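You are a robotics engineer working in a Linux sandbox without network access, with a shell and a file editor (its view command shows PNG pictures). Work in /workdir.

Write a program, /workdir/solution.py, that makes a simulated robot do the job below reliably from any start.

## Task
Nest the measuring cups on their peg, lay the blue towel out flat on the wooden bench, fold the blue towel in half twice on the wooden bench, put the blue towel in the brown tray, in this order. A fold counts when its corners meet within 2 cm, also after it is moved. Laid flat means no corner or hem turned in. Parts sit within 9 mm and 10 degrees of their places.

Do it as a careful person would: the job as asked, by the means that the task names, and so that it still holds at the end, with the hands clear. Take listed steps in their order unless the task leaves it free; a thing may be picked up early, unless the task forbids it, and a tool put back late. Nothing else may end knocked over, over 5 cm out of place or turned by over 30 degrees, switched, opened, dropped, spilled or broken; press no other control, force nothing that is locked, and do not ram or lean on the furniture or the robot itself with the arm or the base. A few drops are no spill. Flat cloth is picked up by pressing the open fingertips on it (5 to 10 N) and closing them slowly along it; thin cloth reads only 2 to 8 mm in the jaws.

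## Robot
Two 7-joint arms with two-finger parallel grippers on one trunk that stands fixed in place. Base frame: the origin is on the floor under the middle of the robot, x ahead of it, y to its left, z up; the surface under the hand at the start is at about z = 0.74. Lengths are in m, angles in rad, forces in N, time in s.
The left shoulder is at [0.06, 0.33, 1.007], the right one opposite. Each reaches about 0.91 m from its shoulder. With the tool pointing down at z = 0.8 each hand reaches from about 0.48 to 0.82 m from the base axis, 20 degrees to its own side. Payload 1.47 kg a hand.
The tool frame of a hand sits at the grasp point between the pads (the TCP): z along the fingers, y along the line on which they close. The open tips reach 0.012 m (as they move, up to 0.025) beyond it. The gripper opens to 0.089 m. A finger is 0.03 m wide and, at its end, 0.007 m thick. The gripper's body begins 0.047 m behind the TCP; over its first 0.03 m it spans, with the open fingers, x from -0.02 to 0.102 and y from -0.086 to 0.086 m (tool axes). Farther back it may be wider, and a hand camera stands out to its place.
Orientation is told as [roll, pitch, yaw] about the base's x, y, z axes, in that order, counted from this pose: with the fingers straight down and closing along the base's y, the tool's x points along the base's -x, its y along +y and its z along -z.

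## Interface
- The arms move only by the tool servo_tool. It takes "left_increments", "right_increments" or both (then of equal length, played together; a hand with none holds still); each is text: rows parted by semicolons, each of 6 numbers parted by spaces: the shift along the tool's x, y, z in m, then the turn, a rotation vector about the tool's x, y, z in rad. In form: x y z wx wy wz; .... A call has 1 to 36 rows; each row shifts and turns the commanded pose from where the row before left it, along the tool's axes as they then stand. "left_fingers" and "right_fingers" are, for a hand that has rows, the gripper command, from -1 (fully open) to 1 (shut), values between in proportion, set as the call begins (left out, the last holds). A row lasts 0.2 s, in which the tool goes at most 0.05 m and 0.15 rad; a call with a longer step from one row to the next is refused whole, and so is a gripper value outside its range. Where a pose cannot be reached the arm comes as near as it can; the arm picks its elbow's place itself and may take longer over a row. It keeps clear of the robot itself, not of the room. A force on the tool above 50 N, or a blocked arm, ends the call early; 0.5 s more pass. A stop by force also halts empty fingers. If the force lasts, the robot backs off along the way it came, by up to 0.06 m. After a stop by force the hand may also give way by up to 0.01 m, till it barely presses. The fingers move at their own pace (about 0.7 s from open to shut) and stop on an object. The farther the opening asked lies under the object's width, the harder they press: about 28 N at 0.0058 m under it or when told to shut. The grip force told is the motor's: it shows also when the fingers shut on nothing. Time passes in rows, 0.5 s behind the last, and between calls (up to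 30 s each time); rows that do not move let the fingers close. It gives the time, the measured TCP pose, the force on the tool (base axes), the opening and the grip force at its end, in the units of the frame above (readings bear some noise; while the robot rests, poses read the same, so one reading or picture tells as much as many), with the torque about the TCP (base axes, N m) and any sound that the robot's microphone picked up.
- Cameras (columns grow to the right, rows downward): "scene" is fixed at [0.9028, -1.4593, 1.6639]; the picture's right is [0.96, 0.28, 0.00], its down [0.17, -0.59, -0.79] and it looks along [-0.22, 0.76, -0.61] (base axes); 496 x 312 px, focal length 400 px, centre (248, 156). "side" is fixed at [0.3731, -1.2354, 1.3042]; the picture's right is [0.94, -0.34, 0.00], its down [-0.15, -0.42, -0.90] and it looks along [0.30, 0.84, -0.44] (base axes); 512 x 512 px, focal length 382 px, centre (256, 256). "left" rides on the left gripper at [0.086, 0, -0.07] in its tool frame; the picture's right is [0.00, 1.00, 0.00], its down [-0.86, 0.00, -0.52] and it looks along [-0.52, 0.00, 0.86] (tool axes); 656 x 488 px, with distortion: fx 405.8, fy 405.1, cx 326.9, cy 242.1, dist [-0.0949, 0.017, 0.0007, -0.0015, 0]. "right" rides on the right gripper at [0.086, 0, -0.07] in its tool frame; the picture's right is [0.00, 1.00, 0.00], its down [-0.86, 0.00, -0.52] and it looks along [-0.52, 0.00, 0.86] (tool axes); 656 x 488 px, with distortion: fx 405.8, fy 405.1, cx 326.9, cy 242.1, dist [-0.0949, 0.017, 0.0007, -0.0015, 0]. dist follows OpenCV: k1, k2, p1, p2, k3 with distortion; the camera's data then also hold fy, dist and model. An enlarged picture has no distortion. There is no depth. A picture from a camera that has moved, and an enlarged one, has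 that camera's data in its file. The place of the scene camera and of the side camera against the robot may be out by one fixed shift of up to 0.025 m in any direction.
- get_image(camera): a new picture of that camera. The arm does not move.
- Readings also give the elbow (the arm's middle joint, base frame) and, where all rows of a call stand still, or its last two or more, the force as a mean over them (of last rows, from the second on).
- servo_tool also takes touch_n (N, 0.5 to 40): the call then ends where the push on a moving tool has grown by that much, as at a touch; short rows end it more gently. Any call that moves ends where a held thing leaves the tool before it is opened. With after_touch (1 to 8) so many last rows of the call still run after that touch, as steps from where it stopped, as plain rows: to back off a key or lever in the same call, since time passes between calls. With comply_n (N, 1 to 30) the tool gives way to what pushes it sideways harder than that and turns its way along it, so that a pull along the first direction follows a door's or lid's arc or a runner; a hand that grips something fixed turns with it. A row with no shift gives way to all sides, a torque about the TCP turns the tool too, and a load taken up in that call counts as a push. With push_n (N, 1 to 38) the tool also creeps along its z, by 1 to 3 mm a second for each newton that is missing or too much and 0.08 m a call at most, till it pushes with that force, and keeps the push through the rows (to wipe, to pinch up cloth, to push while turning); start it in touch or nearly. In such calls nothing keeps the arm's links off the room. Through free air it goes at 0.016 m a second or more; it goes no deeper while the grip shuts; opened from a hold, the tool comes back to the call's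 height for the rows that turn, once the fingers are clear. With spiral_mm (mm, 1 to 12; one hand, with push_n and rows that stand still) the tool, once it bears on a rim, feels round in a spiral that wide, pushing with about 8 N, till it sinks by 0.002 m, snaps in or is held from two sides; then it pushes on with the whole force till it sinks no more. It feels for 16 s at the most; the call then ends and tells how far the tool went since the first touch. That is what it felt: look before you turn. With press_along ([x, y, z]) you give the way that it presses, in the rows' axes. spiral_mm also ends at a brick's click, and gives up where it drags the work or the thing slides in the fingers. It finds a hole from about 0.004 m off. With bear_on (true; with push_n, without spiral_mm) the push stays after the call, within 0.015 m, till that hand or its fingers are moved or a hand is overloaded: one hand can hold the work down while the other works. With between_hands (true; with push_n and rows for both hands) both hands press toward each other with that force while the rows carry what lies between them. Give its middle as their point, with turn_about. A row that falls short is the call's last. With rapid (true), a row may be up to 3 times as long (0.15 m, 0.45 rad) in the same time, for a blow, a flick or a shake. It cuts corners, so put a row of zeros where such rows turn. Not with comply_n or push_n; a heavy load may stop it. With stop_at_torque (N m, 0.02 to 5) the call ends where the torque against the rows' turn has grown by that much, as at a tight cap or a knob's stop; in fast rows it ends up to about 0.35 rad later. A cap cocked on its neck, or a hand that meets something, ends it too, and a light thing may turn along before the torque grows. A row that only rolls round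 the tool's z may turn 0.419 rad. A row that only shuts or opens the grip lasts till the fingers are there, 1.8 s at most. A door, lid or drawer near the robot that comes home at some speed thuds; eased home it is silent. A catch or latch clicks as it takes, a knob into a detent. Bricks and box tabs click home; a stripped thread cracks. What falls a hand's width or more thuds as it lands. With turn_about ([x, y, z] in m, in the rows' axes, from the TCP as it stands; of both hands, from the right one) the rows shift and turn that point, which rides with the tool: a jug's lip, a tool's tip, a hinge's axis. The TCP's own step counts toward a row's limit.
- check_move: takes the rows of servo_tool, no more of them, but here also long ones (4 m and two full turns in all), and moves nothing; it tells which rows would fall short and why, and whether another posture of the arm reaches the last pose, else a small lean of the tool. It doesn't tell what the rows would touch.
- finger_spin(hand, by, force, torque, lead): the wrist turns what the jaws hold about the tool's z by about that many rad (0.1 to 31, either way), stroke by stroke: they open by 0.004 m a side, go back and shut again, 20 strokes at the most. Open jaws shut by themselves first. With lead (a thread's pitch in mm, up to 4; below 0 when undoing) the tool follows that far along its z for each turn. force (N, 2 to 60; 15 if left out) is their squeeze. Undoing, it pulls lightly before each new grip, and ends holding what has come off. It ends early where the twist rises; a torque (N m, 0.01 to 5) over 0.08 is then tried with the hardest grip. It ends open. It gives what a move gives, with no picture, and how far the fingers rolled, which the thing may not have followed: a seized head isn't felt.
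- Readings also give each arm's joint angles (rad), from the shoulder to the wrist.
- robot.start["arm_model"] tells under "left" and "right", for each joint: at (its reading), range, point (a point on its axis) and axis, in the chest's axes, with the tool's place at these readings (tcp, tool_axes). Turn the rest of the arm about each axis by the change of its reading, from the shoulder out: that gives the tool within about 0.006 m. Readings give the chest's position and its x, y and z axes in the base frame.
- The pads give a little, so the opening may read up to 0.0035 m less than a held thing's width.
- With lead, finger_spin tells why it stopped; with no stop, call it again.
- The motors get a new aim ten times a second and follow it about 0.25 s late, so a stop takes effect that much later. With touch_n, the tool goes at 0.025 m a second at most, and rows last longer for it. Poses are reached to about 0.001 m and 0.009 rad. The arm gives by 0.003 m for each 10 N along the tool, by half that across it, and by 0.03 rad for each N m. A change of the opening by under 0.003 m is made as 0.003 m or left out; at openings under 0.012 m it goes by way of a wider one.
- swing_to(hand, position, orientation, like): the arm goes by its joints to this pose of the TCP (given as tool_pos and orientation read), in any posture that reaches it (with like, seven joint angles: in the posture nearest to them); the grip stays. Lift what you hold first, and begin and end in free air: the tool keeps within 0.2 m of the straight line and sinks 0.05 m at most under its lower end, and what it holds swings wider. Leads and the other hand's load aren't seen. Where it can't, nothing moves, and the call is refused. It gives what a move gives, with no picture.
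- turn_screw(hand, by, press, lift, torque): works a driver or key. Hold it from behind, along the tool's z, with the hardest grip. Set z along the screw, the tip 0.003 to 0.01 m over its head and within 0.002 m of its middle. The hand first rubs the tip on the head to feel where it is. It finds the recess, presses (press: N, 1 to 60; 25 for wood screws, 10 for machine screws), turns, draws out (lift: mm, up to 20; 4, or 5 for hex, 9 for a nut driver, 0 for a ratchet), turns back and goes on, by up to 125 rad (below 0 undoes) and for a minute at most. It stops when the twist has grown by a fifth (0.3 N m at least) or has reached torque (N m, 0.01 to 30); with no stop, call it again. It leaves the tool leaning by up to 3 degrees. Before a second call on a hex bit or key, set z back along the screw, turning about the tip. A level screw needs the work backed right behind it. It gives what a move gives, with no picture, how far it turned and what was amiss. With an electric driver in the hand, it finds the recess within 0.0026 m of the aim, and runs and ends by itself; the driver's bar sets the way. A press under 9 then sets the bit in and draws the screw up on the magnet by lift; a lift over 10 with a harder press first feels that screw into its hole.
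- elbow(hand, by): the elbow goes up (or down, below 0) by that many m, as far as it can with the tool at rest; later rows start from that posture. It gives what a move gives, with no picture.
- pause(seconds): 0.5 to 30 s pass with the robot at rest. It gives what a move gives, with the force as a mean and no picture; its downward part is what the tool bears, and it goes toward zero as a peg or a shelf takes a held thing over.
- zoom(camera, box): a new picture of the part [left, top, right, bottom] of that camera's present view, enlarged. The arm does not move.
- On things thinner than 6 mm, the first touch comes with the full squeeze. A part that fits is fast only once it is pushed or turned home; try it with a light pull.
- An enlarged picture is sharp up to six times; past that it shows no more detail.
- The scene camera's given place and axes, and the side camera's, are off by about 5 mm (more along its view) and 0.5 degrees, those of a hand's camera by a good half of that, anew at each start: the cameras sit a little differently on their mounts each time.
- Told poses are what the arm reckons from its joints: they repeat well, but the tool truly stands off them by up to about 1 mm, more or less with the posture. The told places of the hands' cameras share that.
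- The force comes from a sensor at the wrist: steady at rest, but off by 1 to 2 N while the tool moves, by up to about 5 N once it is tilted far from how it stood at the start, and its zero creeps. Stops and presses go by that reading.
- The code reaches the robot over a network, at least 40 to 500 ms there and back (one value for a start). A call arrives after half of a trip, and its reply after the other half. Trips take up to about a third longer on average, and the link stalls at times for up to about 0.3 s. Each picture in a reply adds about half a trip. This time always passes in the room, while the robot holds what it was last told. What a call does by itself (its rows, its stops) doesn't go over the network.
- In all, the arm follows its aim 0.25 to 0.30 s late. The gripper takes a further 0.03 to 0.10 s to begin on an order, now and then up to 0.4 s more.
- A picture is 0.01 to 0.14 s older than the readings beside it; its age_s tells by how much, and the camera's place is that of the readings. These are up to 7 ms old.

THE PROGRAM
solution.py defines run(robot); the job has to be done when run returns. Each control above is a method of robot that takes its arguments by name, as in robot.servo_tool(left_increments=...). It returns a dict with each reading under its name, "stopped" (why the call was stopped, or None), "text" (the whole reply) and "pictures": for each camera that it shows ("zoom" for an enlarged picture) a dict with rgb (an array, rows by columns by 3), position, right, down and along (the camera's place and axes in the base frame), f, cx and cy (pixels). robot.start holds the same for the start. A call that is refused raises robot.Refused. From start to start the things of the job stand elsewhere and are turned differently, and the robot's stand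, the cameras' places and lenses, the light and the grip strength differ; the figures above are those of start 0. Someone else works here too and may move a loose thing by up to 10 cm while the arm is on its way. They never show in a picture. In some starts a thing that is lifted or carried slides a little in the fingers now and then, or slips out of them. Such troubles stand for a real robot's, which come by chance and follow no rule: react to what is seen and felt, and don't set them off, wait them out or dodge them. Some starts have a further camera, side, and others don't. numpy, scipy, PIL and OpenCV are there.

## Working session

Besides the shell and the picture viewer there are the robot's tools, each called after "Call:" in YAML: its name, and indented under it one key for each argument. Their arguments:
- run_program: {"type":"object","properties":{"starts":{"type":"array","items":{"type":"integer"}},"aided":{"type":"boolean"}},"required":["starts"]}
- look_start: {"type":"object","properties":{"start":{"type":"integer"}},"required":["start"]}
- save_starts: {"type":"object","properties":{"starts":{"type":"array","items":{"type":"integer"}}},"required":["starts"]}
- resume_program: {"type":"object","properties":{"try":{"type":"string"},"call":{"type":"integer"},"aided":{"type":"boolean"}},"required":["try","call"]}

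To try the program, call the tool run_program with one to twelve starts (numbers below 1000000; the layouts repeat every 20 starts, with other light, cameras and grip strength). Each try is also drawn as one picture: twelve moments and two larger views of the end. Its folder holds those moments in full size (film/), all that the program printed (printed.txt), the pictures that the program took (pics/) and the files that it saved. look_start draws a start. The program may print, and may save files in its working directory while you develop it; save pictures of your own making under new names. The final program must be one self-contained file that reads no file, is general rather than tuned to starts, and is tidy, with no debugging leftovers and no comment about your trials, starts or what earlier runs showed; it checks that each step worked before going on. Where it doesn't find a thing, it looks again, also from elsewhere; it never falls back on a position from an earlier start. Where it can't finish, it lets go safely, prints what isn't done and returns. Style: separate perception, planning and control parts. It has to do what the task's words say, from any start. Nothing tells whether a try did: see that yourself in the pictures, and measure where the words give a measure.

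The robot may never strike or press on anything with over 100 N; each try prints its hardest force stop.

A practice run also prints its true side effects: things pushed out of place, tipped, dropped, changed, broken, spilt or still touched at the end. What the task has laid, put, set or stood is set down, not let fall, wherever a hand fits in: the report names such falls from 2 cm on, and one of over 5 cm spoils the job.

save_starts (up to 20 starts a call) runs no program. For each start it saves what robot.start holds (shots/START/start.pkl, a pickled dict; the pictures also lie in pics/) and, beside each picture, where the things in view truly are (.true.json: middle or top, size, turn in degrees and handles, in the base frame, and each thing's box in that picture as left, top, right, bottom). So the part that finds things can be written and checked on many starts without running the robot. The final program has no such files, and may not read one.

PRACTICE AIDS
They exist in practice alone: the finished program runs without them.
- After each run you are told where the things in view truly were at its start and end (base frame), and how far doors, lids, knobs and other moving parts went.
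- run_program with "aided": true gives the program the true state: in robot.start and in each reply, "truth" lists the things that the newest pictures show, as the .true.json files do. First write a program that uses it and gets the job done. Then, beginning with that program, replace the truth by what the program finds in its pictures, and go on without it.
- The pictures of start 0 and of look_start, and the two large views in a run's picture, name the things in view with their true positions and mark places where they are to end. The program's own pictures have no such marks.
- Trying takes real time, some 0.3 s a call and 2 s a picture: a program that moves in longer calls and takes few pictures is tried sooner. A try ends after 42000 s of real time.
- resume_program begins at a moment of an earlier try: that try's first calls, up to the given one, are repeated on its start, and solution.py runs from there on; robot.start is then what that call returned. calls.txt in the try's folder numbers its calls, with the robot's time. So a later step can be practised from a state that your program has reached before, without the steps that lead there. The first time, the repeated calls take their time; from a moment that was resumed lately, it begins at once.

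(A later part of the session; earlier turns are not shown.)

```bash
cd /workdir && cat src/40* src/50* src/90*
```

```text
# ----------------------------------------------------------------------------
# Planning: reach
# ----------------------------------------------------------------------------
class Kinematics:
    """Forward and inverse kinematics of one arm, from the model that the robot tells."""

    def __init__(self, start, hand):
        model = start["arm_model"][hand]
        chest = np.array(start["chest position"])
        self.side = SIDE[hand]
        self.zero = np.array(model["at"])
        self.limits = np.array(model["range"])
        self.points = np.array(model["point"]) + chest
        self.axes = np.array([unit(a) for a in model["axis"]])
        self.tool = Pose(np.array(model["tcp"]) + chest, np.array(model["tool_axes"]).T)
        self.shoulder = self.points[0]

    def forward(self, joints):
        """The tool's pose, and each joint's place and axis."""
        rot, shift, points, axes = np.eye(3), np.zeros(3), [], []
        for point, axis, angle in zip(self.points, self.axes, joints - self.zero):
            points.append(rot @ point + shift)
            axes.append(rot @ axis)
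            step = turn(axis * angle)
            shift = shift + rot @ (point - step @ point)
            rot = rot @ step
        return Pose(shift, rot) * self.tool, np.array(points), np.array(axes)

    def balls(self, joints):
        """The middles of a chain of balls that stands for the arm, from the shoulder to the flange."""
        tool, points, _ = self.forward(joints)
        chain = [points[0], points[2], points[3], points[4], points[6] - 0.09 * tool.axes[:, 2], points[6]]
        return np.concatenate([np.linspace(a, b, int(np.linalg.norm(b - a) / 0.05) + 2)[1:]
                               for a, b in zip(chain[:-1], chain[1:])])

    def solve(self, pose, seed):
        joints = np.array(seed, float)
        for _ in range(30):
            tool, points, joint_axes = self.forward(joints)
            error = pose.offset_from(tool) * [1, 1, 1, 0.3, 0.3, 0.3]
            if np.linalg.norm(error) < 5e-4:
                return joints
            jacobian = np.r_[np.cross(joint_axes, tool.place - points).T, 0.3 * joint_axes.T]
            step = jacobian.T @ np.linalg.solve(jacobian @ jacobian.T + 1e-4 * np.eye(6), error)
            joints = joints + step * min(1.0, 0.4 / np.abs(step).max())
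            joints[:6] = np.clip(joints[:6], self.limits[:6, 0] + 0.05, self.limits[:6, 1] - 0.05)
        return None

    def azimuth(self, place):
        return heading(place[:2] - self.shoulder[:2])

    def posture(self, pose):
        """Joint angles with the elbow up and the last joint unwound, or None out of reach."""
        seed = np.array([-self.side * self.azimuth(pose.apply([0, 0, -0.25])), 0.2, 0.0, 1.8, 0.0, 1.2, 0.0])
        seed[6] = -self.side * heading(self.forward(seed)[0].axes.T @ pose.axes[:, 0])
        joints = self.solve(pose, seed)
        if joints is not None:
            joints[6] = wrap(joints[6])
        return joints

    def strain(self, pose, wrist=True):
        """How awkward a pose is for the elbow and the wrist: under 1 is well in reach, infinite is out of it."""
        joints = self.posture(pose)
        if joints is None:
            return np.inf
        return max(wrist * abs(joints[6]) / 2.75, (1.5 - joints[3]) / 0.85, (joints[3] - 1.5) / 1.54)

    def is_twisted(self, joints):
        """Whether the arm has wound itself far from its natural posture."""
        return abs(joints[2]) > 1.2 and abs(joints[1]) > 0.25 or abs(joints[0]) > 2.2

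    def route(self, joints, start, goal):
        """Poses along the straight way to a goal, turning the way that keeps the wrist off its stop."""
        def along(share):
            return Pose(start.place + share * (goal.place - start.place),
                        turn(share * swing) @ start.axes @ turn([0, 0, share * roll]))

        cross = np.cross(start.axes[:, 2], goal.axes[:, 2])
        swing = unit(cross) * np.arctan2(np.linalg.norm(cross), start.axes[:, 2] @ goal.axes[:, 2])
        roll = heading((turn(swing) @ start.axes).T @ goal.axes[:, 0])
        wrist = joints[6]
        for natural in filter(lambda found: found is not None, (self.posture(along(share)) for share in np.linspace(0, 1, 5))):
            wrist += wrap(natural[6] - wrist)
        roll -= self.side * (wrap(wrist) - wrist)
        return [along(share) for share in np.linspace(0, 1, 7)[1:]]


def viewpoint(axes, target, distance):
    """The pose with these axes from which the hand's camera sees a target clear above the fingers."""
    return Pose(target - distance * axes @ CAMERA.axes @ unit([0, -0.17, 1]) - axes @ CAMERA.place, axes)


def plan_view(model, target, distance, around=0.0, lean=0.0):
    """A viewpoint with the camera turned so far around from the far side, leaning outward as reach demands."""
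    azimuth = model.azimuth(target)
    for tried in np.arange(lean, 1.25, 0.1):
        pose = viewpoint(tool_axes(azimuth + np.pi + around, tried * direction(azimuth)), target, distance)
        if model.strain(pose) < 0.95:
            return pose
    return viewpoint(tool_axes(azimuth + np.pi, 0.4 * direction(azimuth)), target, distance)


def rest_pose(hand):
    return Pose([0.36, 0.40 * SIDE[hand], 1.08], tool_axes(np.pi))


def clearance(models, poses):
    """The gap between the two arms with their hands at these poses."""
    def balls(hand):
        joints = models[hand].posture(poses[hand])
        arm = models[hand].balls(joints) if joints is not None else np.zeros((0, 3))
        return np.r_[np.c_[arm, np.full(len(arm), 0.05)], np.c_[poses[hand].apply(HAND_BALLS[:, :3]), HAND_BALLS[:, 3]]]

    left, right = balls("left")[:, None], balls("right")[None]
    return (np.linalg.norm((left - right)[..., :3], axis=-1) - left[..., 3] - right[..., 3]).min()


def plan_turns(models, joints, now, goals):
    """Steps that take the hands to their goals clear of each other: together, in turn, or by way of their rest."""
    def least_gap(steps):
        poses, gaps = dict(now), [0.04]
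        for step in steps:
            for stage in zip(*(models[hand].route(joints[hand], poses[hand], goal) for hand, goal in step.items())):
                poses.update(zip(step, stage))
                gaps.append(clearance(models, poses))
        return min(gaps)

    in_turn = [{hand: goal} for hand, goal in goals.items()]
    best = (-np.inf, None)
    for steps in ([goals], in_turn, in_turn[::-1], [{hand: rest_pose(hand) for hand in goals}, goals]):
        gap = least_gap(steps)
        if gap > best[0] + 0.005:
            best = gap, steps
        if gap > 0.03:
            break
    return best[1]


# ----------------------------------------------------------------------------
# Control: arms and cameras
# ----------------------------------------------------------------------------
class Arms:
    """Moves the hands along paths given in the base frame.

    Rows count from the commanded pose, which is not told; aim is its estimate from the rows sent and the poses read.
    """

    ROW_SHIFT, ROW_TURN, ROWS = 0.048, 0.145, 36

    def __init__(self, robot):
        self.robot = robot
        self.state = robot.start
        self.model = {hand: Kinematics(robot.start, hand) for hand in HANDS}
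        self.aim = {hand: self.pose(hand) for hand in HANDS}

    def pose(self, hand):
        axes = Rotation.from_euler("xyz", self.state[hand + "_orientation"]).as_matrix() @ FINGERS_DOWN
        return Pose(self.state[hand + "_tool_pos"], axes)

    def place(self, hand):
        return np.array(self.state[hand + "_tool_pos"])

    def joints(self, hand):
        return np.array(self.state[hand + "_joint angles"])

    def force(self, hand):
        return np.array(self.state[hand + "_contact_force"])

    def opening(self, hand):
        return self.state[hand + "_opening"]

    def is_at(self, hand, pose):
        return self.pose(hand).distance_to(pose) < 0.006 and self.pose(hand).angle_to(pose) < 0.035

    def _servo(self, rows, openings, options):
        arguments = dict(options)
        for hand, hand_rows in rows.items():
            arguments[hand + "_increments"] = "; ".join(" ".join(f"{v:.6f}" for v in row) for row in hand_rows)
            if hand in openings:
                arguments[hand + "_fingers"] = float(np.clip(1 - 2 * openings[hand] / FULL_OPENING, -1, 1))
        self.state = self.robot.servo_tool(**arguments)
        for hand, hand_rows in rows.items():
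            for row in hand_rows:
                self.aim[hand] = self.aim[hand] * Pose(row[:3], turn(row[3:]))
            diverted = self.state["stopped"] or "push_n" in options or hand + " hand out of reach" in self.state["text"]
            on_course = not diverted and self.is_at(hand, self.aim[hand])
            self.aim[hand] = self.aim[hand].toward(self.pose(hand), 0.6 if on_course else 1.0)
        return not self.state["stopped"]

    def follow(self, paths, speed=0.24, openings=None, **options):
        """Runs the hands together through their lists of poses; False if the robot stopped early."""
        poses = {hand: self.aim[hand] for hand in paths}
        rows = {hand: [] for hand in paths}
        row_shift, row_turn = min(0.2 * speed, self.ROW_SHIFT), min(0.03 + speed, self.ROW_TURN)
        for goals in zip(*paths.values()):
            legs = {hand: (goal.place - poses[hand].place, turn_vector(poses[hand].axes.T @ goal.axes))
                    for hand, goal in zip(paths, goals)}
            count = max(max(np.linalg.norm(shift) / row_shift, np.linalg.norm(twist) / row_turn)
                        for shift, twist in legs.values())
            count = max(1, int(np.ceil(count - 1e-6)))
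            for (hand, (shift, twist)), goal in zip(legs.items(), goals):
                for k in range(count):
                    axes = poses[hand].axes @ turn(twist * k / count)
                    rows[hand].append(np.r_[axes.T @ shift, twist] / count)
                poses[hand] = goal
        total = len(next(iter(rows.values())))
        return all(self._servo({hand: r[first:first + self.ROWS] for hand, r in rows.items()}, openings or {}, options)
                   for first in range(0, total, self.ROWS))

    def move(self, hand, pose, opening=None, **options):
        """A straight move of one hand."""
        return self.follow({hand: [pose]}, openings=None if opening is None else {hand: opening}, **options)

    def shift(self, shifts, **options):
        """Shifts each hand by its vector, keeping its axes."""
        return self.follow({hand: [self.aim[hand].moved(by)] for hand, by in shifts.items()}, **options)

    def grip(self, openings, rows=1, **options):
        """Sets the fingers while the hands stand still."""
        return self._servo({hand: [np.zeros(6)] * rows for hand in openings}, openings, options)

    def pause(self, seconds):
        self.state = self.robot.pause(seconds=seconds)

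    def travel(self, goals, openings=None, speed=0.24):
        """Takes the hands through free air to their poses; True if all arrive."""
        paths = {hand: self.model[hand].route(self.joints(hand), self.aim[hand], goal) for hand, goal in goals.items()}
        self.follow(paths, speed=speed, openings=openings)
        return all(self.is_at(hand, goal) for hand, goal in goals.items())

    def untwist(self, hand):
        """Lifts an empty hand well clear and lets the arm swing back into its natural posture."""
        model = self.model[hand]
        azimuth = SIDE[hand] * max(SIDE[hand] * model.azimuth(self.place(hand)), 0.0)
        pose = Pose(at_height(model.shoulder[:2] + 0.45 * direction(azimuth), 1.05), tool_axes(azimuth + np.pi))
        self.shift({hand: max(0.97 - self.place(hand)[2], 0.0) * UP})
        try:
            self.state = self.robot.swing_to(hand=hand, position=pose.place.tolist(), like=model.posture(pose).tolist(),
                                             orientation=[0.0, 0.0, float(wrap(azimuth + np.pi))])
        except self.robot.Refused:
            return
        self.aim[hand] = self.pose(hand)

    def reach(self, goals, openings=None):
        """Takes empty hands through free air to their poses, untwisting an arm where that is needed."""
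        for again in (False, True):
            for hand, goal in goals.items():
                if not self.is_at(hand, goal) and (again or self.model[hand].is_twisted(self.joints(hand))):
                    self.untwist(hand)
            steps = plan_turns(self.model, {hand: self.joints(hand) for hand in HANDS}, self.aim, goals)
            if all(self.travel(step, openings) for step in steps):
                return True
        return False


class Eyes:
    """Takes pictures with the hands' cameras and keeps what is known about each camera."""

    def __init__(self, arms):
        self.arms, self.mounts, self.wood = arms, {}, {}
        self.tool_in_camera = {hand: told_pose(arms.state["pictures"][hand]).inverse() * arms.pose(hand) for hand in HANDS}

    def shoot(self, hand):
        """A raw picture, with the hand's pose and the parts of the robot that may show in it."""
        picture = self.arms.robot.get_image(camera=hand)["pictures"][hand]
        tool, other = told_pose(picture) * self.tool_in_camera[hand], OTHER[hand]
        hiding = [tool.apply(part) for part in finger_parts(self.arms.opening(hand))]
        hiding += [self.arms.pose(other).apply(part) for part in hand_parts(self.arms.opening(other))]
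        balls = self.arms.model[other].balls(self.arms.joints(other))
        hiding += [ball + ARM_RADIUS * BALL for ball in balls]
        ahead = [part for part in hiding if ((part - picture["position"]) @ picture["along"]).min() > 0.01]
        return picture, tool, ahead

    def calibrate(self, hand, shots):
        """Finds a camera's mount and colour cast from shots with open fingers; gives their views."""
        self.mounts[hand] = Mount([shot[0] for shot in shots], [shot[1] for shot in shots])
        self.wood[hand] = np.median([View(picture, hiding=hiding).wood for picture, _, hiding in shots], 0)
        return [self.view(hand, shot) for shot in shots]

    def view(self, hand, shot):
        view = View(shot[0], self.mounts[hand].pose, self.wood[hand], shot[2])
        view.tool = shot[1]
        return view

    def look(self, hand):
        return self.view(hand, self.shoot(hand))


# ----------------------------------------------------------------------------
# The job
# ----------------------------------------------------------------------------
def survey(arms, eyes):
    """Each hand looks over its half of the bench from three sides, which also calibrates its camera."""
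    shots = {hand: [eyes.shoot(hand)] for hand in HANDS}
    for around, lean in ((-1.6, 0.0), (0.0, 0.37), (1.6, 0.0)):
        arms.travel({hand: plan_view(arms.model[hand], np.array([0.53, 0.32 * SIDE[hand], BENCH_Z + 0.03]), 0.5,
                                     around * SIDE[hand], lean) for hand in HANDS})
        for hand in HANDS:
            shots[hand].append(eyes.shoot(hand))
    return {hand: eyes.calibrate(hand, shots[hand])[1:] for hand in HANDS}
```

```bash
cd /workdir && cat src/42* src/60*
```

```text
# ----------------------------------------------------------------------------
# Planning: cups
# ----------------------------------------------------------------------------
NEST_STEP = 0.005
CARRY_Z = BENCH_Z + BOARD_THICK + CUP_HEIGHT + PEG_HEIGHT + 0.01
SLACK_OPENING = 0.022
APPROACH = Pose([0, 0, -0.05])
LYING = 0.9  # the tilt from which a cup has to be stood up first


def box_gap(points, low, high):
    beyond = np.maximum(np.subtract(low, points), np.subtract(points, high))
    return np.linalg.norm(np.maximum(beyond, 0), axis=-1) + np.minimum(beyond.max(-1), 0)


def cup_gap(cup, points, handle=True):
    """How far each point lies from a cup, its body taken as solid."""
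    local = cup.pose.inverse().apply(points)
    radial = np.c_[np.hypot(local[:, 0], local[:, 1]), local[:, 2]]
    gaps = box_gap(radial, (-1, -CUP_HEIGHT), (CUP_RADIUS[cup.name], 0))
    for part in cup_parts(cup.name)[1:] if handle else []:
        gaps = np.minimum(gaps, box_gap(local, part.min(0), part.max(0)))
    return gaps


def room_at(points, cups, board):
    """The least gap between these points and the bench, the board and the cups."""
    gaps = [points[:, 2] - BENCH_Z] + [cup_gap(cup, points) for cup in cups]
    if board is not None:
        gaps.append(np.maximum(board.gap(points), points[:, 2] - BENCH_Z - BOARD_THICK))
    return min(gap.min() for gap in gaps)


def filled(parts):
    """Points all over and through these convex bodies."""
    shares = np.linspace(0, 1, 6)[:, None, None, None]
    return np.unique(np.concatenate([(shares * part[:, None] + (1 - shares) * part[None]).reshape(-1, 3)
                                     for part in parts]).round(4), axis=0)


@lru_cache(maxsize=None)
def hand_points(opening):
    return filled(hand_parts(opening))


class Hold:
    """A way to hold a cup: the tool's pose in the cup's frame, and the width between the pads."""

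    def __init__(self, tool, width):
        self.tool, self.width = tool, width
        self.opening = min(width + SLACK_OPENING, FULL_OPENING)


def handle_holds(name):
    """Holds on the edges of a cup's handle, each with its drawback."""
    for along in np.linspace(CUP_RADIUS[name] + 0.021, 0.082, 4):
        for yaw in (0.0, np.pi):
            for pitch in (0.0, 0.2, -0.2, 0.4, -0.4):
                for depth in (0.009, 0.0065):
                    axes = tool_axes(yaw, (pitch, 0.0))
                    tips = np.array([along, 0.0, 0.008 * abs(pitch) - depth])
                    yield (Hold(Pose(tips - tip_reach(0.02) * axes[:, 2], axes), 2 * HANDLE_HALF),
                           1.5 * abs(pitch) + 200 * (0.009 - depth) + 4 * abs(along - 0.068) + 0.15 * (yaw > 0))


def rim_holds(name):
    """Holds on a cup's wall, with one finger inside, each with its drawback."""
    radius = CUP_RADIUS[name]
    width = 0.002 + 0.012 ** 2 / (2 * radius)
    for around in np.radians(np.arange(60, 301, 20)):
        for half in (0.0, np.pi):
            axes = tool_axes(around + np.pi / 2 + half)
            tips = at_height((radius - width / 2) * direction(around), -0.016)
            yield Hold(Pose(tips - tip_reach(width) * axes[:, 2], axes), width), 0.0


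def body_holds(name):
    """Holds across a cup's body that slant in past its mouth, each with its drawback."""
    width = 2 * CUP_RADIUS[name]
    for around in np.radians(np.arange(0, 360, 10)):
        for slant in (0.6, 0.8, 1.0, -0.6, -0.8, -1.0):
            for depth, past in ((0.016, 0.010), (0.022, 0.010), (0.022, 0.005), (0.027, 0.005)):
                axes = turn([0, 0, around]) @ tool_axes(0.0, (slant, 0.0))
                tips = np.array([0.0, 0.0, -depth]) + past * axes[:, 2]
                yield Hold(Pose(tips - tip_reach(width) * axes[:, 2], axes), width), abs(abs(slant) - 0.75) + 60 * (0.01 - past)


def plan_hold(model, cup, holds, others, board, goal=None):
    """The best of the holds that has room and is in reach, also with the cup at its goal; or None."""
    rated = []
    for hold, drawback in holds:
        points = (cup.pose * hold.tool).apply(hand_points(hold.opening))
        room = room_at(points, others, board)
        if hold.width > HANDLE_HALF:
            room = min(room, cup_gap(cup, points, hold.width > 0.03).min() + 0.002)
        if room > 0.0005:
            rated.append((drawback + 150 * max(0.006 - room, 0), hold))
    best, least = None, np.inf
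    for drawback, hold in sorted(rated, key=lambda entry: entry[0]):
        if drawback >= least:
            break
        tools = [pose * hold.tool for pose in (cup.pose, goal or cup.pose)]
        strain = max(model.strain(tool) for tool in tools + [tools[0] * APPROACH, tools[0].moved(0.09 * UP)])
        cost = drawback + 0.2 * strain + 5 * max(strain - 1.03, 0)
        if cost < least:
            best, least = hold, cost
    return best


def plan_lift(cup, hold, others, board):
    """The tool's way up to carrying height; where there is room it leads in over the board at once."""
    points = np.concatenate(cup.parts() + [(cup.pose * hold.tool).apply(hand_points(hold.opening))])
    rise, first = (CARRY_Z - points[:, 2].min()) * UP, 0.016 * UP
    inward = at_height(board.middle - cup.pose.place[:2], 0.0) if board else np.zeros(3)
    ways = [(first + share * inward, rise + share * inward) for share in (0.4, 0.3, 0.2, 0.1)]
    for low, high in ways:
        if all(room_at(points + first + share * (low - first), others, None) > 0.008 for share in (0.3, 0.6, 1.0)):
            return [(cup.pose * hold.tool).moved(by) for by in (first, low, high)]
    return [(cup.pose * hold.tool).moved(rise)]


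def plan_set_down(model, name, hold, others, board):
    """A pose in which a held cup can be stood on a free part of the board, or None."""
    points = np.concatenate(cup_parts(name) + [hold.tool.apply(hand_points(hold.opening))])
    spans = board.size / 2 - CUP_RADIUS[name] - 0.01
    spots = board.at(box(np.linspace(-spans[0], spans[0], 7), np.linspace(-spans[1], spans[1], 4), (0,))[:, :2])
    best, least = None, 1.2
    for spot in spots:
        outward = model.azimuth(spot) - heading(hold.tool.axes[:, 2])
        for yaw in outward + np.arange(0, 6, np.pi / 3):
            pose = Pose(at_height(spot, BENCH_Z + BOARD_THICK + CUP_HEIGHT), turn([0, 0, yaw]))
            cramped = 20 * max(0.04 - min([1.0] + [cup_gap(cup, pose.apply(points)).min() for cup in others]), 0)
            if cramped < min(0.7, least) and (cost := cramped + model.strain(pose * hold.tool)) < least:
                best, least = pose, cost
    return best


def seat_of(name, peg_cup, under):
    """Where a cup belongs: its hole round the peg and its body in the cup under it, given in the biggest's frame."""
    peg = np.array([HOLE_X, 0.0, 0.0])
    twist = Pose(peg, turn([0, 0, 0.4 * heading(peg - under.place)])) * Pose(-peg)
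    return peg_cup.pose * Pose(UP * NEST_STEP * (INNER_CUPS.index(name) + 1)) * twist


def is_seated(cup, peg_cup):
    """Whether a cup lies level in the nest, as deep as it belongs and with the peg through its hole."""
    local = peg_cup.pose.inverse() * cup.pose
    hole, depth = local.apply([HOLE_X, 0, 0]), NEST_STEP * (INNER_CUPS.index(cup.name) + 1)
    return (cup.share > SEEN and np.hypot(hole[0] - HOLE_X, hole[1]) < 0.0045 and np.hypot(*local.place[:2]) < 0.008
            and abs(local.place[2] - depth) < 0.005 and abs(hole[2] - depth) < 0.005)


def plan_aim(model, view, over, peg_cup):
    """A pose near the one over the nest from which the camera sees the nest past the cup in the hand.

    The view is any in which that cup is hidden.
    """
    body, peg = (peg_cup.pose.apply(part) for part in cup_parts(PEG_CUP, True))
    rated = []
    for offset in box(np.arange(-0.12, 0.13, 0.03), np.arange(-0.12, 0.13, 0.03), (0.04, 0.07)):
        pose = over.moved(offset)
        seen = [view.shows(view.project((view.tool * pose.inverse()).apply(part))).mean() for part in (body, peg)]
        rated.append((seen[0] + seen[1] ** 4 - 1.5 * np.linalg.norm(offset), pose))
    limit = max(1.0, model.strain(over))
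    return next((pose for _, pose in sorted(rated, key=lambda entry: -entry[0]) if model.strain(pose) <= limit), over)


def release_height(hold):
    """How far over its seat a cup is let go, so that the fingertips stay above the handle under it."""
    lowest = min(hold.tool.apply(part)[:, 2].min() for part in finger_parts(hold.width))
    return max(-lowest - NEST_STEP, 0.0) + 0.0005


# ----------------------------------------------------------------------------
# Control: the cups
# ----------------------------------------------------------------------------
class CupJob:
    """Finds the cups and sets them one by one into the biggest, their holes over its peg."""

    HAND = "left"
    SEARCH = [(0.7, 0.25), (0.5, 0.1), (0.42, 0.3), (0.55, 0.45)]

    def __init__(self, arms, eyes, views):
        self.arms, self.eyes, self.model = arms, eyes, arms.model[self.HAND]
        found = [cup for cup in (find_cup(name, views) for name in CUP_RADIUS) if cup]
        if found:
            refine_mount(eyes.mounts[self.HAND], views, found)
        self.cups = {name: find_cup(name, views) for name in CUP_RADIUS}
        self.board = find_board(views)
        self.nested = {}  # the poses of the cups in the nest, in the frame of the biggest
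        self.hold, self.held_parts = None, []

    def run(self):
        """True once all the cups are nested."""
        done = all(any(self.nest(name) for _ in range(6)) for name in INNER_CUPS)
        self.rise()
        return done

    def nest(self, name):
        if not ((self.cups[PEG_CUP] or self.locate(PEG_CUP)) and self.locate(name)):
            return False
        cup = self.cups[name]
        if np.linalg.norm((cup.pose.place - self.cups[PEG_CUP].pose.place)[:2]) < 0.02 and self.check(name):
            return True
        if cup.tilt > LYING:
            self.stand_up(name)
            return False
        hold = self.choose(name, handle_holds(name), self.seat(name))
        if hold is None:
            self.move_clear(name, rim_holds(name))
        if hold is None or not self.pick(name, hold):
            return False
        if self.insert(name):
            return self.check(name)
        self.set_down(name)
        return False

    def seat(self, name):
        return seat_of(name, self.cups[PEG_CUP], [Pose(), *self.nested.values()][-1])

    def others(self, name):
        return [cup for cup in self.cups.values() if cup and cup.name != name]

    # Looking

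    def rise(self):
        low = CARRY_Z + 0.04 - self.arms.place(self.HAND)[2]
        if low > 0.002:
            self.arms.shift({self.HAND: low * UP}, speed=0.12)

    def look_from(self, pose):
        self.rise()
        if self.hold:
            self.arms.travel({self.HAND: pose})
        else:
            self.arms.reach({self.HAND: pose}, {self.HAND: FULL_OPENING})
        view = self.eyes.look(self.HAND)
        view.hide([view.tool.apply(part) for part in self.held_parts if self.hold])
        return view

    def close_up(self, cup):
        middle, along = cup.pose.apply([0.025, 0, 0]), heading(cup.pose.axes[:, 0])
        around = min((wrap(along + half - self.model.azimuth(middle)) for half in (0, np.pi)), key=abs)
        return self.look_from(plan_view(self.model, middle, 0.25, around))

    def note(self, cup):
        """Keeps a cup's pose. The nest goes with the biggest cup, whose sightings are averaged while they agree."""
        old, self.cups[cup.name] = self.cups[cup.name], cup
        if cup.name == PEG_CUP:
            if old and old.pose.distance_to(cup.pose) < 0.002 and old.pose.angle_to(cup.pose) < 0.025:
                cup.pose = old.pose.toward(cup.pose, 0.5)
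            self.cups.update({name: Cup(name, cup.pose * local) for name, local in self.nested.items()})

    def refit(self, name, view):
        """Fits a cup where it was last seen; False if the view does not show it there."""
        if name == PEG_CUP:
            cup = fit_peg_cup(self.cups[name].pose, view, [self.cups[inner] for inner in self.nested])
        else:
            cup = fit_cup(name, self.cups[name].pose, [view])
        log('  refit', name, report(self.arms.robot, cup))
        if cup.share > SEEN:
            self.note(cup)
        return cup.share > SEEN

    def search(self, name):
        """Looks for a cup from higher up, first where it was last seen and then all about; the nest by its top cup."""
        top, local = [(name, Pose()), *(self.nested.items() if name == PEG_CUP else [])][-1]
        views = []
        for place in [cup.pose.place for cup in [self.cups[name]] if cup] + self.SEARCH:
            views.append(self.look_from(plan_view(self.model, at_height(place, BENCH_Z), 0.45, lean=0.37)))
            cup = find_cup(top, views[-2:])
            log('  search', top, cup and report(self.arms.robot, cup))
            if cup:
                self.note(Cup(name, cup.pose * local.inverse(), cup.share))
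                return True
        return False

    def locate(self, name):
        """Sees a cup from close by; False if it is nowhere to be found."""
        for _ in range(3):
            if self.cups[name] and self.refit(name, self.close_up(self.cups[name])):
                return True
            if not self.search(name):
                break
        return False

    def see_held(self, name):
        """Finds how the cup now lies in the fingers; gives the view with that cup hidden, or None if it is lost."""
        if not self.holds():
            return None
        view = self.eyes.look(self.HAND)
        tool = view.tool
        cup = fit_cup(name, tool * self.hold.tool.inverse(), [view], (40, 25, 15, 8, 4), NEAR)
        log('  held', name, 'change', (cup.pose.inverse() * tool).offset_from(self.hold.tool) * 1000, report(self.arms.robot, cup))
        if cup.share > SEEN:
            self.hold = Hold(cup.pose.inverse() * tool, self.hold.width)
        self.held_parts = [self.hold.tool.inverse().apply(part) for part in cup_parts(name)]
        view.hide(cup.parts())
        self.cups[name] = Cup(name, Pose(at_height(cup.pose.place, BENCH_Z + CUP_HEIGHT + 0.006), cup.pose.axes))
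        return view

    def check(self, name):
        """Looks whether a cup sits in its place in the nest."""
        view = self.close_up(self.cups[PEG_CUP])
        cup = fit_cup(name, self.seat(name), [view], (5, 3), NEAR, nested=True)
        peg_cup = fit_peg_cup(self.cups[PEG_CUP].pose, view, [cup] + [self.cups[inner] for inner in self.nested])
        log('  check', report(self.arms.robot, peg_cup), '\n       ', report(self.arms.robot, cup), '\n        local', (peg_cup.pose.inverse() * cup.pose).offset_from(Pose()) * 1000, is_seated(cup, peg_cup), peg_shows(view, peg_cup))
        if peg_cup.share < SEEN:
            self.locate(PEG_CUP)
        if peg_cup.share < SEEN or not (is_seated(cup, peg_cup) and peg_shows(view, peg_cup)):
            return False
        self.nested[name] = peg_cup.pose.inverse() * cup.pose
        self.note(peg_cup)
        return True

    # Handling

    def holds(self):
        if self.hold and abs(self.arms.opening(self.HAND) - self.hold.width) > min(0.005, 0.8 * self.hold.width):
            self.let_go()
        return self.hold is not None

    def let_go(self, by=0.012):
        self.arms.grip({self.HAND: self.hold.width + by})
        self.hold = None

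    def stand_up(self, name):
        """Takes a cup that lies on its side across its body and sets it down upright."""
        middle = self.cups[name].pose.apply([0.02, 0, -CUP_HEIGHT / 2])
        views = [self.look_from(plan_view(self.model, middle, 0.28, around)) for around in (-1.6, 0.0, 1.6)]
        self.cups[name] = fit_cup(name, self.cups[name].pose, views, (16, 12, 8, 5, 3))
        log('  lying', report(self.arms.robot, self.cups[name]))
        self.move_clear(name, body_holds(name))

    def move_clear(self, name, holds):
        """Takes a cup by the best of these holds and stands it where its handle is free."""
        hold = self.choose(name, holds)
        if hold and self.pick(name, hold):
            self.set_down(name)

    def choose(self, name, holds, goal=None):
        hold = plan_hold(self.model, self.cups[name], holds, self.others(name), self.board, goal)
        log('  hold', hold and (hold.tool.place, hold.tool.axes[:, 0], hold.tool.axes[:, 2], self.model.posture(self.cups[name].pose * hold.tool)))
        return hold

    def pick(self, name, hold):
        """Takes a cup and lifts it; True if it is in the hand."""
        before = self.cups[name].pose * hold.tool * APPROACH
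        if not self.arms.reach({self.HAND: Pose(at_height(before.place, max(before.place[2], CARRY_Z + 0.03)), before.axes)}, {self.HAND: hold.opening}):
            return False
        self.arms.move(self.HAND, before)
        cup = self.cups[name]
        if cup.tilt < LYING:
            cup = fit_cup(name, cup.pose, [self.eyes.look(self.HAND)], (16, 10, 6, 3), NEAR)
        log('  pregrasp', name, report(self.arms.robot, cup))
        if cup.share < SEEN or cup.pose.distance_to(self.cups[name].pose) > 0.008:
            return False
        tool = cup.pose * hold.tool
        self.arms.follow({self.HAND: [tool * Pose([0, 0, -0.03]), tool]}, speed=0.05, touch_n=4)
        if self.arms.pose(self.HAND).distance_to(tool) > 0.005:
            self.arms.move(self.HAND, before)
            return False
        self.arms.grip({self.HAND: hold.width - 0.008})
        self.hold = hold
        if self.holds():
            self.arms.follow({self.HAND: plan_lift(cup, hold, self.others(name), self.board)}, speed=0.08)
        return self.holds()

    def insert(self, name):
        """Carries the cup in the hand to the nest and lets it go just over its seat."""
        def tool_at(height):
            return self.seat(name) * Pose(height * UP) * self.hold.tool

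        clear = CUP_HEIGHT + 0.004
        for _ in range(4):
            view = self.see_held(name)
            if view is None:
                return False
            aim = plan_aim(self.model, view, tool_at(clear), self.cups[PEG_CUP])
            self.arms.travel({self.HAND: aim}, speed=0.2)
            view = self.see_held(name)
            if view is None:
                return False
            if not self.refit(PEG_CUP, view):
                self.search(PEG_CUP)
                continue
            self.arms.follow({self.HAND: [tool_at(clear + 0.025), tool_at(clear)]}, speed=0.12)
            if self.see_held(name) is None:
                return False
            down = tool_at(release_height(self.hold))
            if self.arms.follow({self.HAND: [tool_at(clear), tool_at(0.025)]}, speed=0.03, touch_n=2.5):
                self.arms.move(self.HAND, down, speed=0.03, touch_n=2.5)
            if self.holds() and self.arms.pose(self.HAND).distance_to(down) > 0.005:
                self.arms.shift({self.HAND: 0.06 * UP}, speed=0.08)
                continue
            if self.hold:
                self.let_go()
            self.cups[name] = Cup(name, self.seat(name))
            return True
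        return False

    def set_down(self, name):
        """Stands the cup in the hand, if there is one, on a free part of the board."""
        if self.see_held(name) is None:
            return
        pose = self.board and plan_set_down(self.model, name, self.hold, self.others(name), self.board)
        tool = pose * self.hold.tool if pose else self.arms.pose(self.HAND).moved(-0.1 * UP)
        self.arms.shift({self.HAND: 0.04 * UP})
        self.arms.travel({self.HAND: tool.moved(0.11 * UP)}, speed=0.2)
        self.arms.follow({self.HAND: [tool.moved(0.02 * UP), tool.moved(-0.002 * UP)]}, touch_n=2)
        if self.holds():
            self.cups[name] = Cup(name, self.arms.pose(self.HAND) * self.hold.tool.inverse())
            self.let_go(SLACK_OPENING)
            self.arms.move(self.HAND, self.arms.pose(self.HAND) * Pose([0, 0, -0.06]), speed=0.08)
```

```bash
cd /workdir && cat dev/dbg.py dev/towel_dbg.py dev/towelviz.py dev/run_t4.py dev/run_e6.py dev/fake.py
```

```text
# ---- development only ----
import time, os, pickle, builtins
np.set_printoptions(precision=3, suppress=True, linewidth=250)
_log = open('log.txt', 'a')
def log(*a): builtins.print(*a, file=_log, flush=True)
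def start_no():
    import re
    m = re.search(r'start(\d+)', os.getcwd()); return int(m.group(1)) if m else 0
class Spy:
    def __init__(s, robot):
        s._r = robot; s.start = robot.start; s.Refused = robot.Refused; s.n = 0; s.truth = robot.start.get('truth'); s.t = 0
    def __getattr__(s, name):
        f = getattr(s._r, name)
        def call(**kw):
            t = time.time(); s.n += 1
            try: r = f(**kw)
            except s.Refused as e:
                log('#%d %s REFUSED %s' % (s.n, name, str(e)[:200])); raise
            if r.get('truth'): s.truth = r['truth']
            if 'time' in r:
                s.t = r['time']
                hs = [h for h in HANDS if h + '_increments' in kw or kw.get('hand') == h] or HANDS
                opts = {k: v for k, v in kw.items() if 'incr' not in k and k not in ('position', 'orientation', 'like', 'hand')}
                rows = [kw[k].count(';') + 1 for k in kw if 'incr' in k]
                log('#%d t=%.1f w=%.0f %s%s %s' % (s.n, r['time'], time.time() - t, name[:5], rows[:1], ' '.join('%s=%s' % (k[:8], round(v, 2) if isinstance(v, float) else v) for k, v in opts.items())),
                    ' | '.join('%s %s %s F%s op%.4f/%.0f q%s' % (h[0], np.array(r[h + '_tool_pos']), np.round(r[h + '_orientation'], 2), np.array(r[h + '_contact_force']), r[h + '_opening'], r[h + '_gripper_force'], np.round(r[h + '_joint angles'], 1)) for h in hs),
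                    (r['stopped'] or '')[:110], r.get('sound', ''))
            else: log('#%d %s %s' % (s.n, name, kw.get('camera', '')))
            return r
        return call
    def thing(s, key):
        for t in s.truth or []:
            if key in t['name']: return t
    def towel(s, cam='scene'):
        s.get_image(camera=cam); t = s.thing('towel')
        if t: log('   TOWEL open', t.get('lies_open'), 'top', t.get('top_z'), t.get('own_corners'), {k: v for k, v in t.items() if k not in ('name', 'centre', 'corners', 'top_z', 'own_corners', 'lies_open', 'box')})
        return t
def report(r, cup):
    t = r.thing(cup.name + ' measuring') if r.truth else None
    out = 'share %.2f at %s tilt %.1f yaw %.1f' % (cup.share, cup.pose.place * 1000, np.degrees(cup.tilt), np.degrees(heading(cup.pose.axes[:, 0])))
    if t:
        mid = cup.pose.apply([(HANDLE_END - CUP_RADIUS[cup.name]) / 2, 0, (-CUP_HEIGHT + PEG_HEIGHT * (cup.name == 'teal')) / 2])
        out += ' | err %s yaw %.1f truetilt %s' % (np.round((mid - t['centre']) * 1000, 1), np.degrees(wrap(heading(cup.pose.axes[:, 0]) - np.radians(t['yaw'] - 90))), t.get('tilt'))
    return out
import glob, json
def truth_of(job, corner):
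    t = job.arms.robot.thing('towel')
    if not t: return ''
    K = np.array(t['own_corners'])
    if isinstance(corner, np.ndarray):
        d = np.linalg.norm(K[:, :2] - corner, axis=1); return '(%.2f %.2f) #%d@%.0f' % (*corner, d.argmin(), d.min() * 1000)
    k = np.linalg.norm(K[:, :2] - corner.place, axis=1).argmin()
    return '%s gap%.0f true#%d err %s z%.3f' % (corner.hem, corner.gap * 1000, k, np.round((corner.place - K[k, :2]) * 1000), K[k, 2])
NLOOK = [0]
def record(job, towel):
    r = job.arms.robot; t = r.thing('towel'); NLOOK[0] += 1
    log('LOOK', NLOOK[0], 'call', r.n, 't=%.0f' % r.t, 'held', list(job.held), 'area %.3f' % (towel.area / .1512 if towel.found else 0), 'open', t and t.get('lies_open'),
        [('%.2f' % c.score, truth_of(job, c)) for c in towel.corners] if towel.found and not FOLDED[0] else '', t and t['own_corners'])
    if towel.found and (towel.area > 0.13 or FOLDED[0]):
        q = Quad(towel); log('  QUAD sides', q.sides, 'gaps', np.round(q.gaps * 1000), 'len', np.round(np.array(q.lengths) * 1000).astype(int), 'wid', np.round(np.array(q.widths) * 1000).astype(int))
    y = job.scene.lane if not towel.found or abs(towel.middle[1] - job.scene.lane) < 0.15 else towel.middle[1]
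    im = draw_map(towel, (0.2, y - 0.3), (0.84, y + 0.3), extra=t['own_corners'] if t else (), corners=not FOLDED[0])
    cv2.imwrite('map_%02d.png' % NLOOK[0], im); MAP0[0] = np.array([0.2, y - 0.3])
FOLDED = [0]
def order_pairs(pairs): return pairs
def shake(job): pass
def tell_plan(job, towel, plan, took):
    if not plan: return log('ACTION none took %.1f' % took)
    pair = plan[0]; d = [p.hold.drawback for p in pair if hasattr(p.hold, 'drawback')]
    kind = 'hem' if all(p.hold.flap for p in pair) else 'edge' if any(p.hold.flap for p in pair) else 'blind'
    log('ACTION', kind, np.round(d, 2), 'best %.2f' % hold_pairs(towel)[0][0].drawback, [truth_of(job.hands, p.hold.spot) for p in pair], 'faces', [int(p.face()) for p in pair], 'took %.1f' % took)
    f = 'map_%02d.png' % NLOOK[0]; im = cv2.imread(f)
    if im is not None:
        for p in pair:
            a, b = ((np.array([p.hold.spot + k * PINCH / 2 * p.hold.way for k in (1, -1)]) - MAP0[0]) / 0.002)[:, ::-1].round().astype(int)
            cv2.line(im, tuple(a), tuple(b), (0, 0, 255) if p.hand == 'left' else (0, 140, 255), 3)
        cv2.imwrite(f, im)
MAP0 = [0]
def close_shots(hands, tag): pass
def setup(robot, cups=True):
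    r = Spy(robot); arms = Arms(r); eyes = Eyes(arms)
    views = survey(arms, eyes)
    job = CupJob(arms, eyes, views['left'])
    tray = find_tray(views['right'])
    edge = find_bench_edge(views['left'] + views['right'])
    if cups:
        arms.travel({'right': rest_pose('right')}); log('CUPS', job.run())
    scene = Scene(edge, tray, job.board, [c for c in job.cups.values() if c and (cups or job.board.gap(c.pose.place) < 0)])
    log('SCENE edge %.3f lane %.3f' % (edge, scene.lane), scene.bed.middle, scene.bed.angle)
    return r, arms, eyes, ClothHands(arms, eyes, scene)

def fold_errors(r, tag):
    t = r.thing('towel'); K = np.array(t['own_corners']) if t else None
    if t: log('ERR', tag, 'pairs', np.round((K[0] - K[1]) * 1000), np.round((K[3] - K[2]) * 1000), 'max4 %.0f' % (1000 * max(np.linalg.norm(a - b) for a in K for b in K)), 'flat4 %.0f' % (1000 * max(np.linalg.norm((a - b)[:2]) for a in K for b in K)), 'top', t['top_z'], np.round((K - K.mean(0) * [1, 1, 0] - [0, 0, 0.741]) * 1000).astype(int).tolist())
def load_pic(f):
    d = json.load(open(f[:-4] + '.json')); d['rgb'] = cv2.imread(f)[:, :, ::-1].copy(); return d
def resume_setup(robot, run):
    """Rebuilds what the survey of an earlier try found."""
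    first = pickle.load(open('/workdir/shots/%d/start.pkl' % start_no(), 'rb'))
    r = Spy(robot); now = dict(robot.start); r.start = first
    arms = Arms(r); eyes = Eyes(arms); views = {}
    for hand in HANDS:
        pics = [load_pic(f) for f in sorted(glob.glob('/workdir/runs/%s_start%d/pics/*_%s.png' % (run, start_no(), hand)))[1:5]]
        tools = [told_pose(p) * eyes.tool_in_camera[hand] for p in pics]
        views[hand] = eyes.calibrate(hand, [(p, t, [t.apply(part) for part in finger_parts(FULL_OPENING)]) for p, t in zip(pics, tools)])[1:]
    job = CupJob(arms, eyes, views['left'])
    scene = Scene(find_bench_edge(views['left'] + views['right']), find_tray(views['right']), job.board, [job.cups['teal']])
    arms.state = now; arms.aim = {hand: arms.pose(hand) for hand in HANDS}
    return r, arms, eyes, ClothHands(arms, eyes, scene)
def run_no():
    import re
    m = re.search(r'(\d+)_', os.path.basename(os.getcwd())); return int(m.group(1)) if m else 0
def draw_map(m, low=(0.2,-0.5), high=(0.86,0.22), sc=1.0, extra=(), corners=True):
    g=Grid(0.002/sc,low,high)
    v=m.views[0]; px=v.project(np.dstack([g.xy,np.full(g.xy.shape[:2],CLOTH_Z)])); im=sample(v.rgb,px)[...,::-1].astype(np.uint8).copy(); im[~v.shows(px)]//=3
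    P=lambda p:tuple(np.round(g.cells(p)).astype(int))
    if m.found:
        for p in m.outline[::3]: cv2.circle(im,P(p),0,(0,200,0))
        for c in m.corners if corners else []:
            cv2.line(im,P(c.place),P(c.at(0.05,0)),(0,255,0)); cv2.line(im,P(c.place),P(c.at(0,0.025)),(0,255,0))
            cv2.putText(im,'%s%.0f/%.0f'%(c.hem[0],c.score*100,c.gap*1000),P(c.at(-0.015,-0.02)),0,0.4,(0,0,0),1,cv2.LINE_AA)
    for p in extra: cv2.circle(im,P(p),3,(255,0,255),1)
    return im
STYLES = [dict(slant=1, flap=0.025, side_flap=0.025, iron=True), dict(slant=0, flap=0.022, side_flap=0.02, iron=True),
          dict(slant=0, flap=0.045, side_flap=0.02, iron=True), dict(slant=1, flap=0.012, side_flap=0.012, iron=True)]
FOLD2 = [(0.044, 10), (0.084, 10), (0.064, 10)]
LAST = [None]
def order_pairs(pairs):
    return sorted(pairs, key=lambda p: -p[0].place[0] * LAST[0][0]) if LAST[0] is not None and all(c.gap < 0.018 for p in pairs for c in p) else pairs
def close_shots(hands, tag): pass
def shake(job):
    arms = job.hands.arms
    if STYLE['shake']:
        rows = {h: [np.r_[arms.aim[h].axes.T @ (z * UP), 0, 0, 0] for z in (-0.1, 0.1, -0.1, 0.1, -0.1, 0.1, 0, 0, 0)] for h in HANDS}
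        arms._servo(rows, {}, dict(rapid=True)); log('  SHAKEN'); arms.robot.towel()
def is_flat(q): return q.matches(TOWEL_LENGTH, TOWEL_WIDTH, 0.011, 0.02) and q.gaps.max() < 0.012
def corner_errors(r, q):
    t = r.thing('towel')
    if t:
        K = np.array(t['own_corners']); k = np.linalg.norm(K[:, None, :2] - q.corners, axis=2).argmin(1); inward = np.sign(q.middle - q.corners[k])
        log('  CORNERS', np.round(np.c_[(K[:, :2] - q.corners[k]) * inward, K[:, 2] - 0.741] * 1000).astype(int).tolist(), 'near', [int(x) for x in np.flatnonzero(K[:, 0] < q.middle[0])])
def run(robot):
    r, arms, eyes, hands = setup(robot, type(robot).__name__ != 'Fake')
    spreading, folding, t0, n, bed = Spreading(hands), Folding(hands), r.t, start_no(), hands.scene.bed
    STYLE.update(STYLES[n % 4], shake=n % 3 != 0, fold1=(0.046, 8)); log('STYLE', STYLE)
    opened = 0
    for k in range(99):
        towel = hands.look(bed.middle)
        if not towel.found: return log('LOST')
        q = Quad(towel); big = towel.area > 0.9 * 0.1512; opened += big
        if big: corner_errors(r, q); log('RESULT flat', is_flat(q), 'look', NLOOK[0], 't', r.t - t0)
        if r.t > t0 + 420 or is_flat(q) and opened > 1: break
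        if k == 0 and n % 8 >= 4: spreading.trail(towel); hands.let_go()
        else: spreading.step(towel); LAST[0] = getattr(spreading, 'last', None)
    FOLDED[0] = 1; tries = 0
    while r.t < t0 + 600 and towel.found and tries < 8:
        q = Quad(towel); STYLE['fold2'] = FOLD2[(n // 4 + tries) % 3]
        tag, step = (('fold1', folding.first) if towel.area > 0.135 else ('fold2', folding.second) if 0.065 < towel.area < 0.09 else
                     ('tray', folding.put_away) if 0.034 < towel.area < 0.048 and hands.scene.tray.gap(towel.middle) > 0 else (None, None))
        if not tag: break
        tries += tag != 'fold1'
        towel = hands.look(step(q), 0.58 if tag == 'fold1' else 0.45); fold_errors(r, tag)
STYLE.update(slant=0, flap=0.022, side_flap=0.02)
SHOTS = []
def shot(hands, tag, which=HANDS):
    for h in which:
        p = hands.arms.robot.get_image(camera=h)['pictures'][h]
        im = p['rgb'][190:420, 97:557, ::-1].copy(); cv2.putText(im, h[0] + ' ' + tag, (3, 14), 0, 0.45, (0, 255, 255), 1)
        SHOTS.append(im); cv2.imwrite('shot_%02d.png' % len(SHOTS), im)
    t = hands.arms.robot.thing('towel'); log('  SHOT', len(SHOTS), tag, t and t['own_corners'], t and t['top_z'])
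def resume_holding(robot, run):
    r, arms, eyes, hands = resume_setup(robot, run)
    for h in HANDS:
        along = np.array([0.0, -SIDE[h]])
        hands.held[h] = Pinch(h, ClothHold(hands.tips(h)[:2], np.array([-1.0, 0]), along, np.array([-1.0, 0]), 0.022, TOWEL_LENGTH), along)
    return r, arms, eyes, hands
def lay_down(hands, pair, span, height=0.03):
    bed = hands.scene.bed; body, depth, inset = trails_away(pair) * bed.axes[0], TOWEL_LENGTH, 0.045
    way = plan_laying(bed.middle + (depth / 2 + 0.03) * body, bed.middle - (depth / 2 - inset - 0.03) * body, depth - inset, height)
    hands.run_through([station(hands.models, pair, *point, span, heading(bed.axes[1])) for point in way], speed=0.2)
    return body
def both(v, z=0.0): return {h: at_height(v, z) for h in HANDS}
def down_to(hands, v, height, **kw):
    hands.arms.shift({h: at_height(v, BENCH_Z + height - hands.tips(h)[2]) for h in HANDS}, **kw)
def land0(hands, body):
    arms = hands.arms; shot(hands, 'laid')
    down_to(hands, 0.028 * body, 0.004, speed=0.06); shot(hands, 'swept')
    arms.grip({h: 0.0 for h in HANDS}, rows=2, push_n=6)
    arms.shift(both(-0.034 * body), speed=0.06, push_n=6); shot(hands, 'dragged')
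    for o in (0.02, 0.037, 0.051):
        arms.shift({h: at_height(-body * (o - arms.opening(h)) / 2, tip_reach(o) - tip_reach(arms.opening(h))) for h in HANDS}, speed=0.04, openings={h: o for h in HANDS}, push_n=6); shot(hands, 'open %.3f' % o)
    arms.shift(both([0, 0], 0.03), speed=0.1); shot(hands, 'up')
def land1(hands, body):
    arms = hands.arms
    down_to(hands, 0.02 * body, 0.004, speed=0.06); shot(hands, '1 swept', ['right'])
    arms.grip({h: 0.0 for h in HANDS}, rows=2, push_n=8)
    for o in (0.025, 0.06):
        arms.grip({h: o for h in HANDS}, rows=3, push_n=8); shot(hands, '1 open %.3f' % o)
    arms.shift(both(-0.03 * body), speed=0.06, push_n=8); shot(hands, '1 dragged', ['right'])
    arms.shift(both([0, 0], 0.03), speed=0.1); shot(hands, '1 up')
def iron(hands, body):
    arms = hands.arms; q = Quad(hands.look(hands.scene.bed.middle))
    pair = max(q.hems(), key=lambda p: p[0].inward @ body)
    pair = sorted(pair, key=lambda c: -c.place[1])
    poses = {h: holding_pose(hands.models[h], c.at(0.009, 0.05), 0.0, c.along) for h, c in zip(HANDS, pair)}
    arms.reach({h: p.moved(0.09 * UP) for h, p in poses.items()}, {h: 0.0 for h in HANDS})
    arms.follow({h: [p.moved(0.008 * UP)] for h, p in poses.items()}, speed=0.12)
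    arms.grip({h: 0.0 for h in HANDS}, rows=3, push_n=5); shot(hands, 'iron on')
    arms.shift(both(-0.025 * body), speed=0.05, push_n=5); shot(hands, 'iron 25')
    arms.shift(both(-0.025 * body), speed=0.05, push_n=5); shot(hands, 'iron 50')
    hands.lift_clear(HANDS)
def take_hem(hands, towel, body):
    """Pinches the hem that lies this way from the other and hoists it."""
    pair = min(Quad(towel).hems(), key=lambda p: p[0].inward @ body)
    plan = plan_spread(hands.models, hands.scene, [hem_hold(c) for c in pair])
    if not (plan and hands.pinch(plan[0], 8)): return None
    shot(hands, 'pinched', ['right']); hands.run_through(plan[1])
    return plan[0], hands.stretch(TOWEL_WIDTH - 0.03) - 0.002
def run(robot):
    r, arms, eyes, hands = resume_holding(robot, '032')
    pair, span = list(hands.held.values()), hands.span() - 0.002
    body = lay_down(hands, pair, span); land0(hands, body); hands.let_go()
    iron(hands, body); towel = hands.look(hands.scene.bed.middle)
    got = take_hem(hands, towel, body)
    if got:
        body = lay_down(hands, *got); land1(hands, body); hands.let_go(opening=0.06); hands.look(hands.scene.bed.middle)
"""A kinematic stand-in for the robot, to catch plain coding errors before a try."""
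import pickle, sys, os
os.makedirs('/workdir/tmp/fake_start1', exist_ok=True); os.chdir('/workdir/tmp/fake_start1'); open('log.txt','w').close()
exec(open('/workdir/solution.py').read()); exec(open('/workdir/dev/offline.py').read())
class Fake:
    class Refused(Exception): pass
    def __init__(s, run):
        s.start = pickle.load(open('/workdir/shots/1/start.pkl','rb')); s.st = dict(s.start); s.st.pop('pictures')
        s.M = {h: Kinematics(s.start, h) for h in HANDS}
        s.pics = {h: [load_pic(f) for f in sorted(glob.glob(f'/workdir/runs/{run}/pics/*_{h}.png'))][1:5] for h in HANDS}
        s.top = {h: [load_pic('/workdir/runs/'+f) for f in sys.argv[2:]] for h in HANDS}; s.n = 0
    def pose(s,h): return Pose(s.st[h+'_tool_pos'], Rotation.from_euler('xyz', s.st[h+'_orientation']).as_matrix() @ FINGERS_DOWN)
    def put(s,h,p):
        s.st[h+'_tool_pos']=list(p.place); s.st[h+'_orientation']=list(Rotation.from_matrix(p.axes@FINGERS_DOWN).as_euler('xyz'))
        j=s.M[h].posture(p)
        if j is None: print('OUT OF REACH',h,p.place,p.axes[:,2])
        else: s.st[h+'_joint angles']=list(j)
    def servo_tool(s, **kw):
        for h in HANDS:
            if h+'_increments' in kw:
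                p=s.pose(h); rows=[np.array(r.split(),float) for r in kw[h+'_increments'].split(';')]
                for r in rows:
                    assert np.linalg.norm(r[:3])<=0.05*(3 if kw.get('rapid') else 1) and np.linalg.norm(r[3:])<=0.15*(3 if kw.get('rapid') else 1); p=p*Pose(r[:3],turn(r[3:]))
                s.put(h,p)
                if h+'_fingers' in kw: s.st[h+'_opening']=max(0.0035,(1-kw[h+'_fingers'])/2*FULL_OPENING)
        s.st['time']+=0.5+0.2*len(rows); return dict(s.st,stopped=None,text='')
    def pause(s,seconds): return dict(s.st,stopped=None,text='')
    def swing_to(s,hand,position,orientation,like): s.put(hand,Pose(position,Rotation.from_euler('xyz',orientation).as_matrix()@FINGERS_DOWN)); return s.pause(0)
    def get_image(s,camera):
        if camera not in HANDS: return {'pictures':{}}
        if s.pics[camera]: return {'pictures':{camera:s.pics[camera].pop(0)}}
        if s.st[camera+'_tool_pos'][2]>1.05: s.n+=1
        return {'pictures':{camera:s.top[camera][(s.n-1)//1%len(s.top[camera])]}}
if sys.argv[1]!="x": run(Fake(sys.argv[1]))
```

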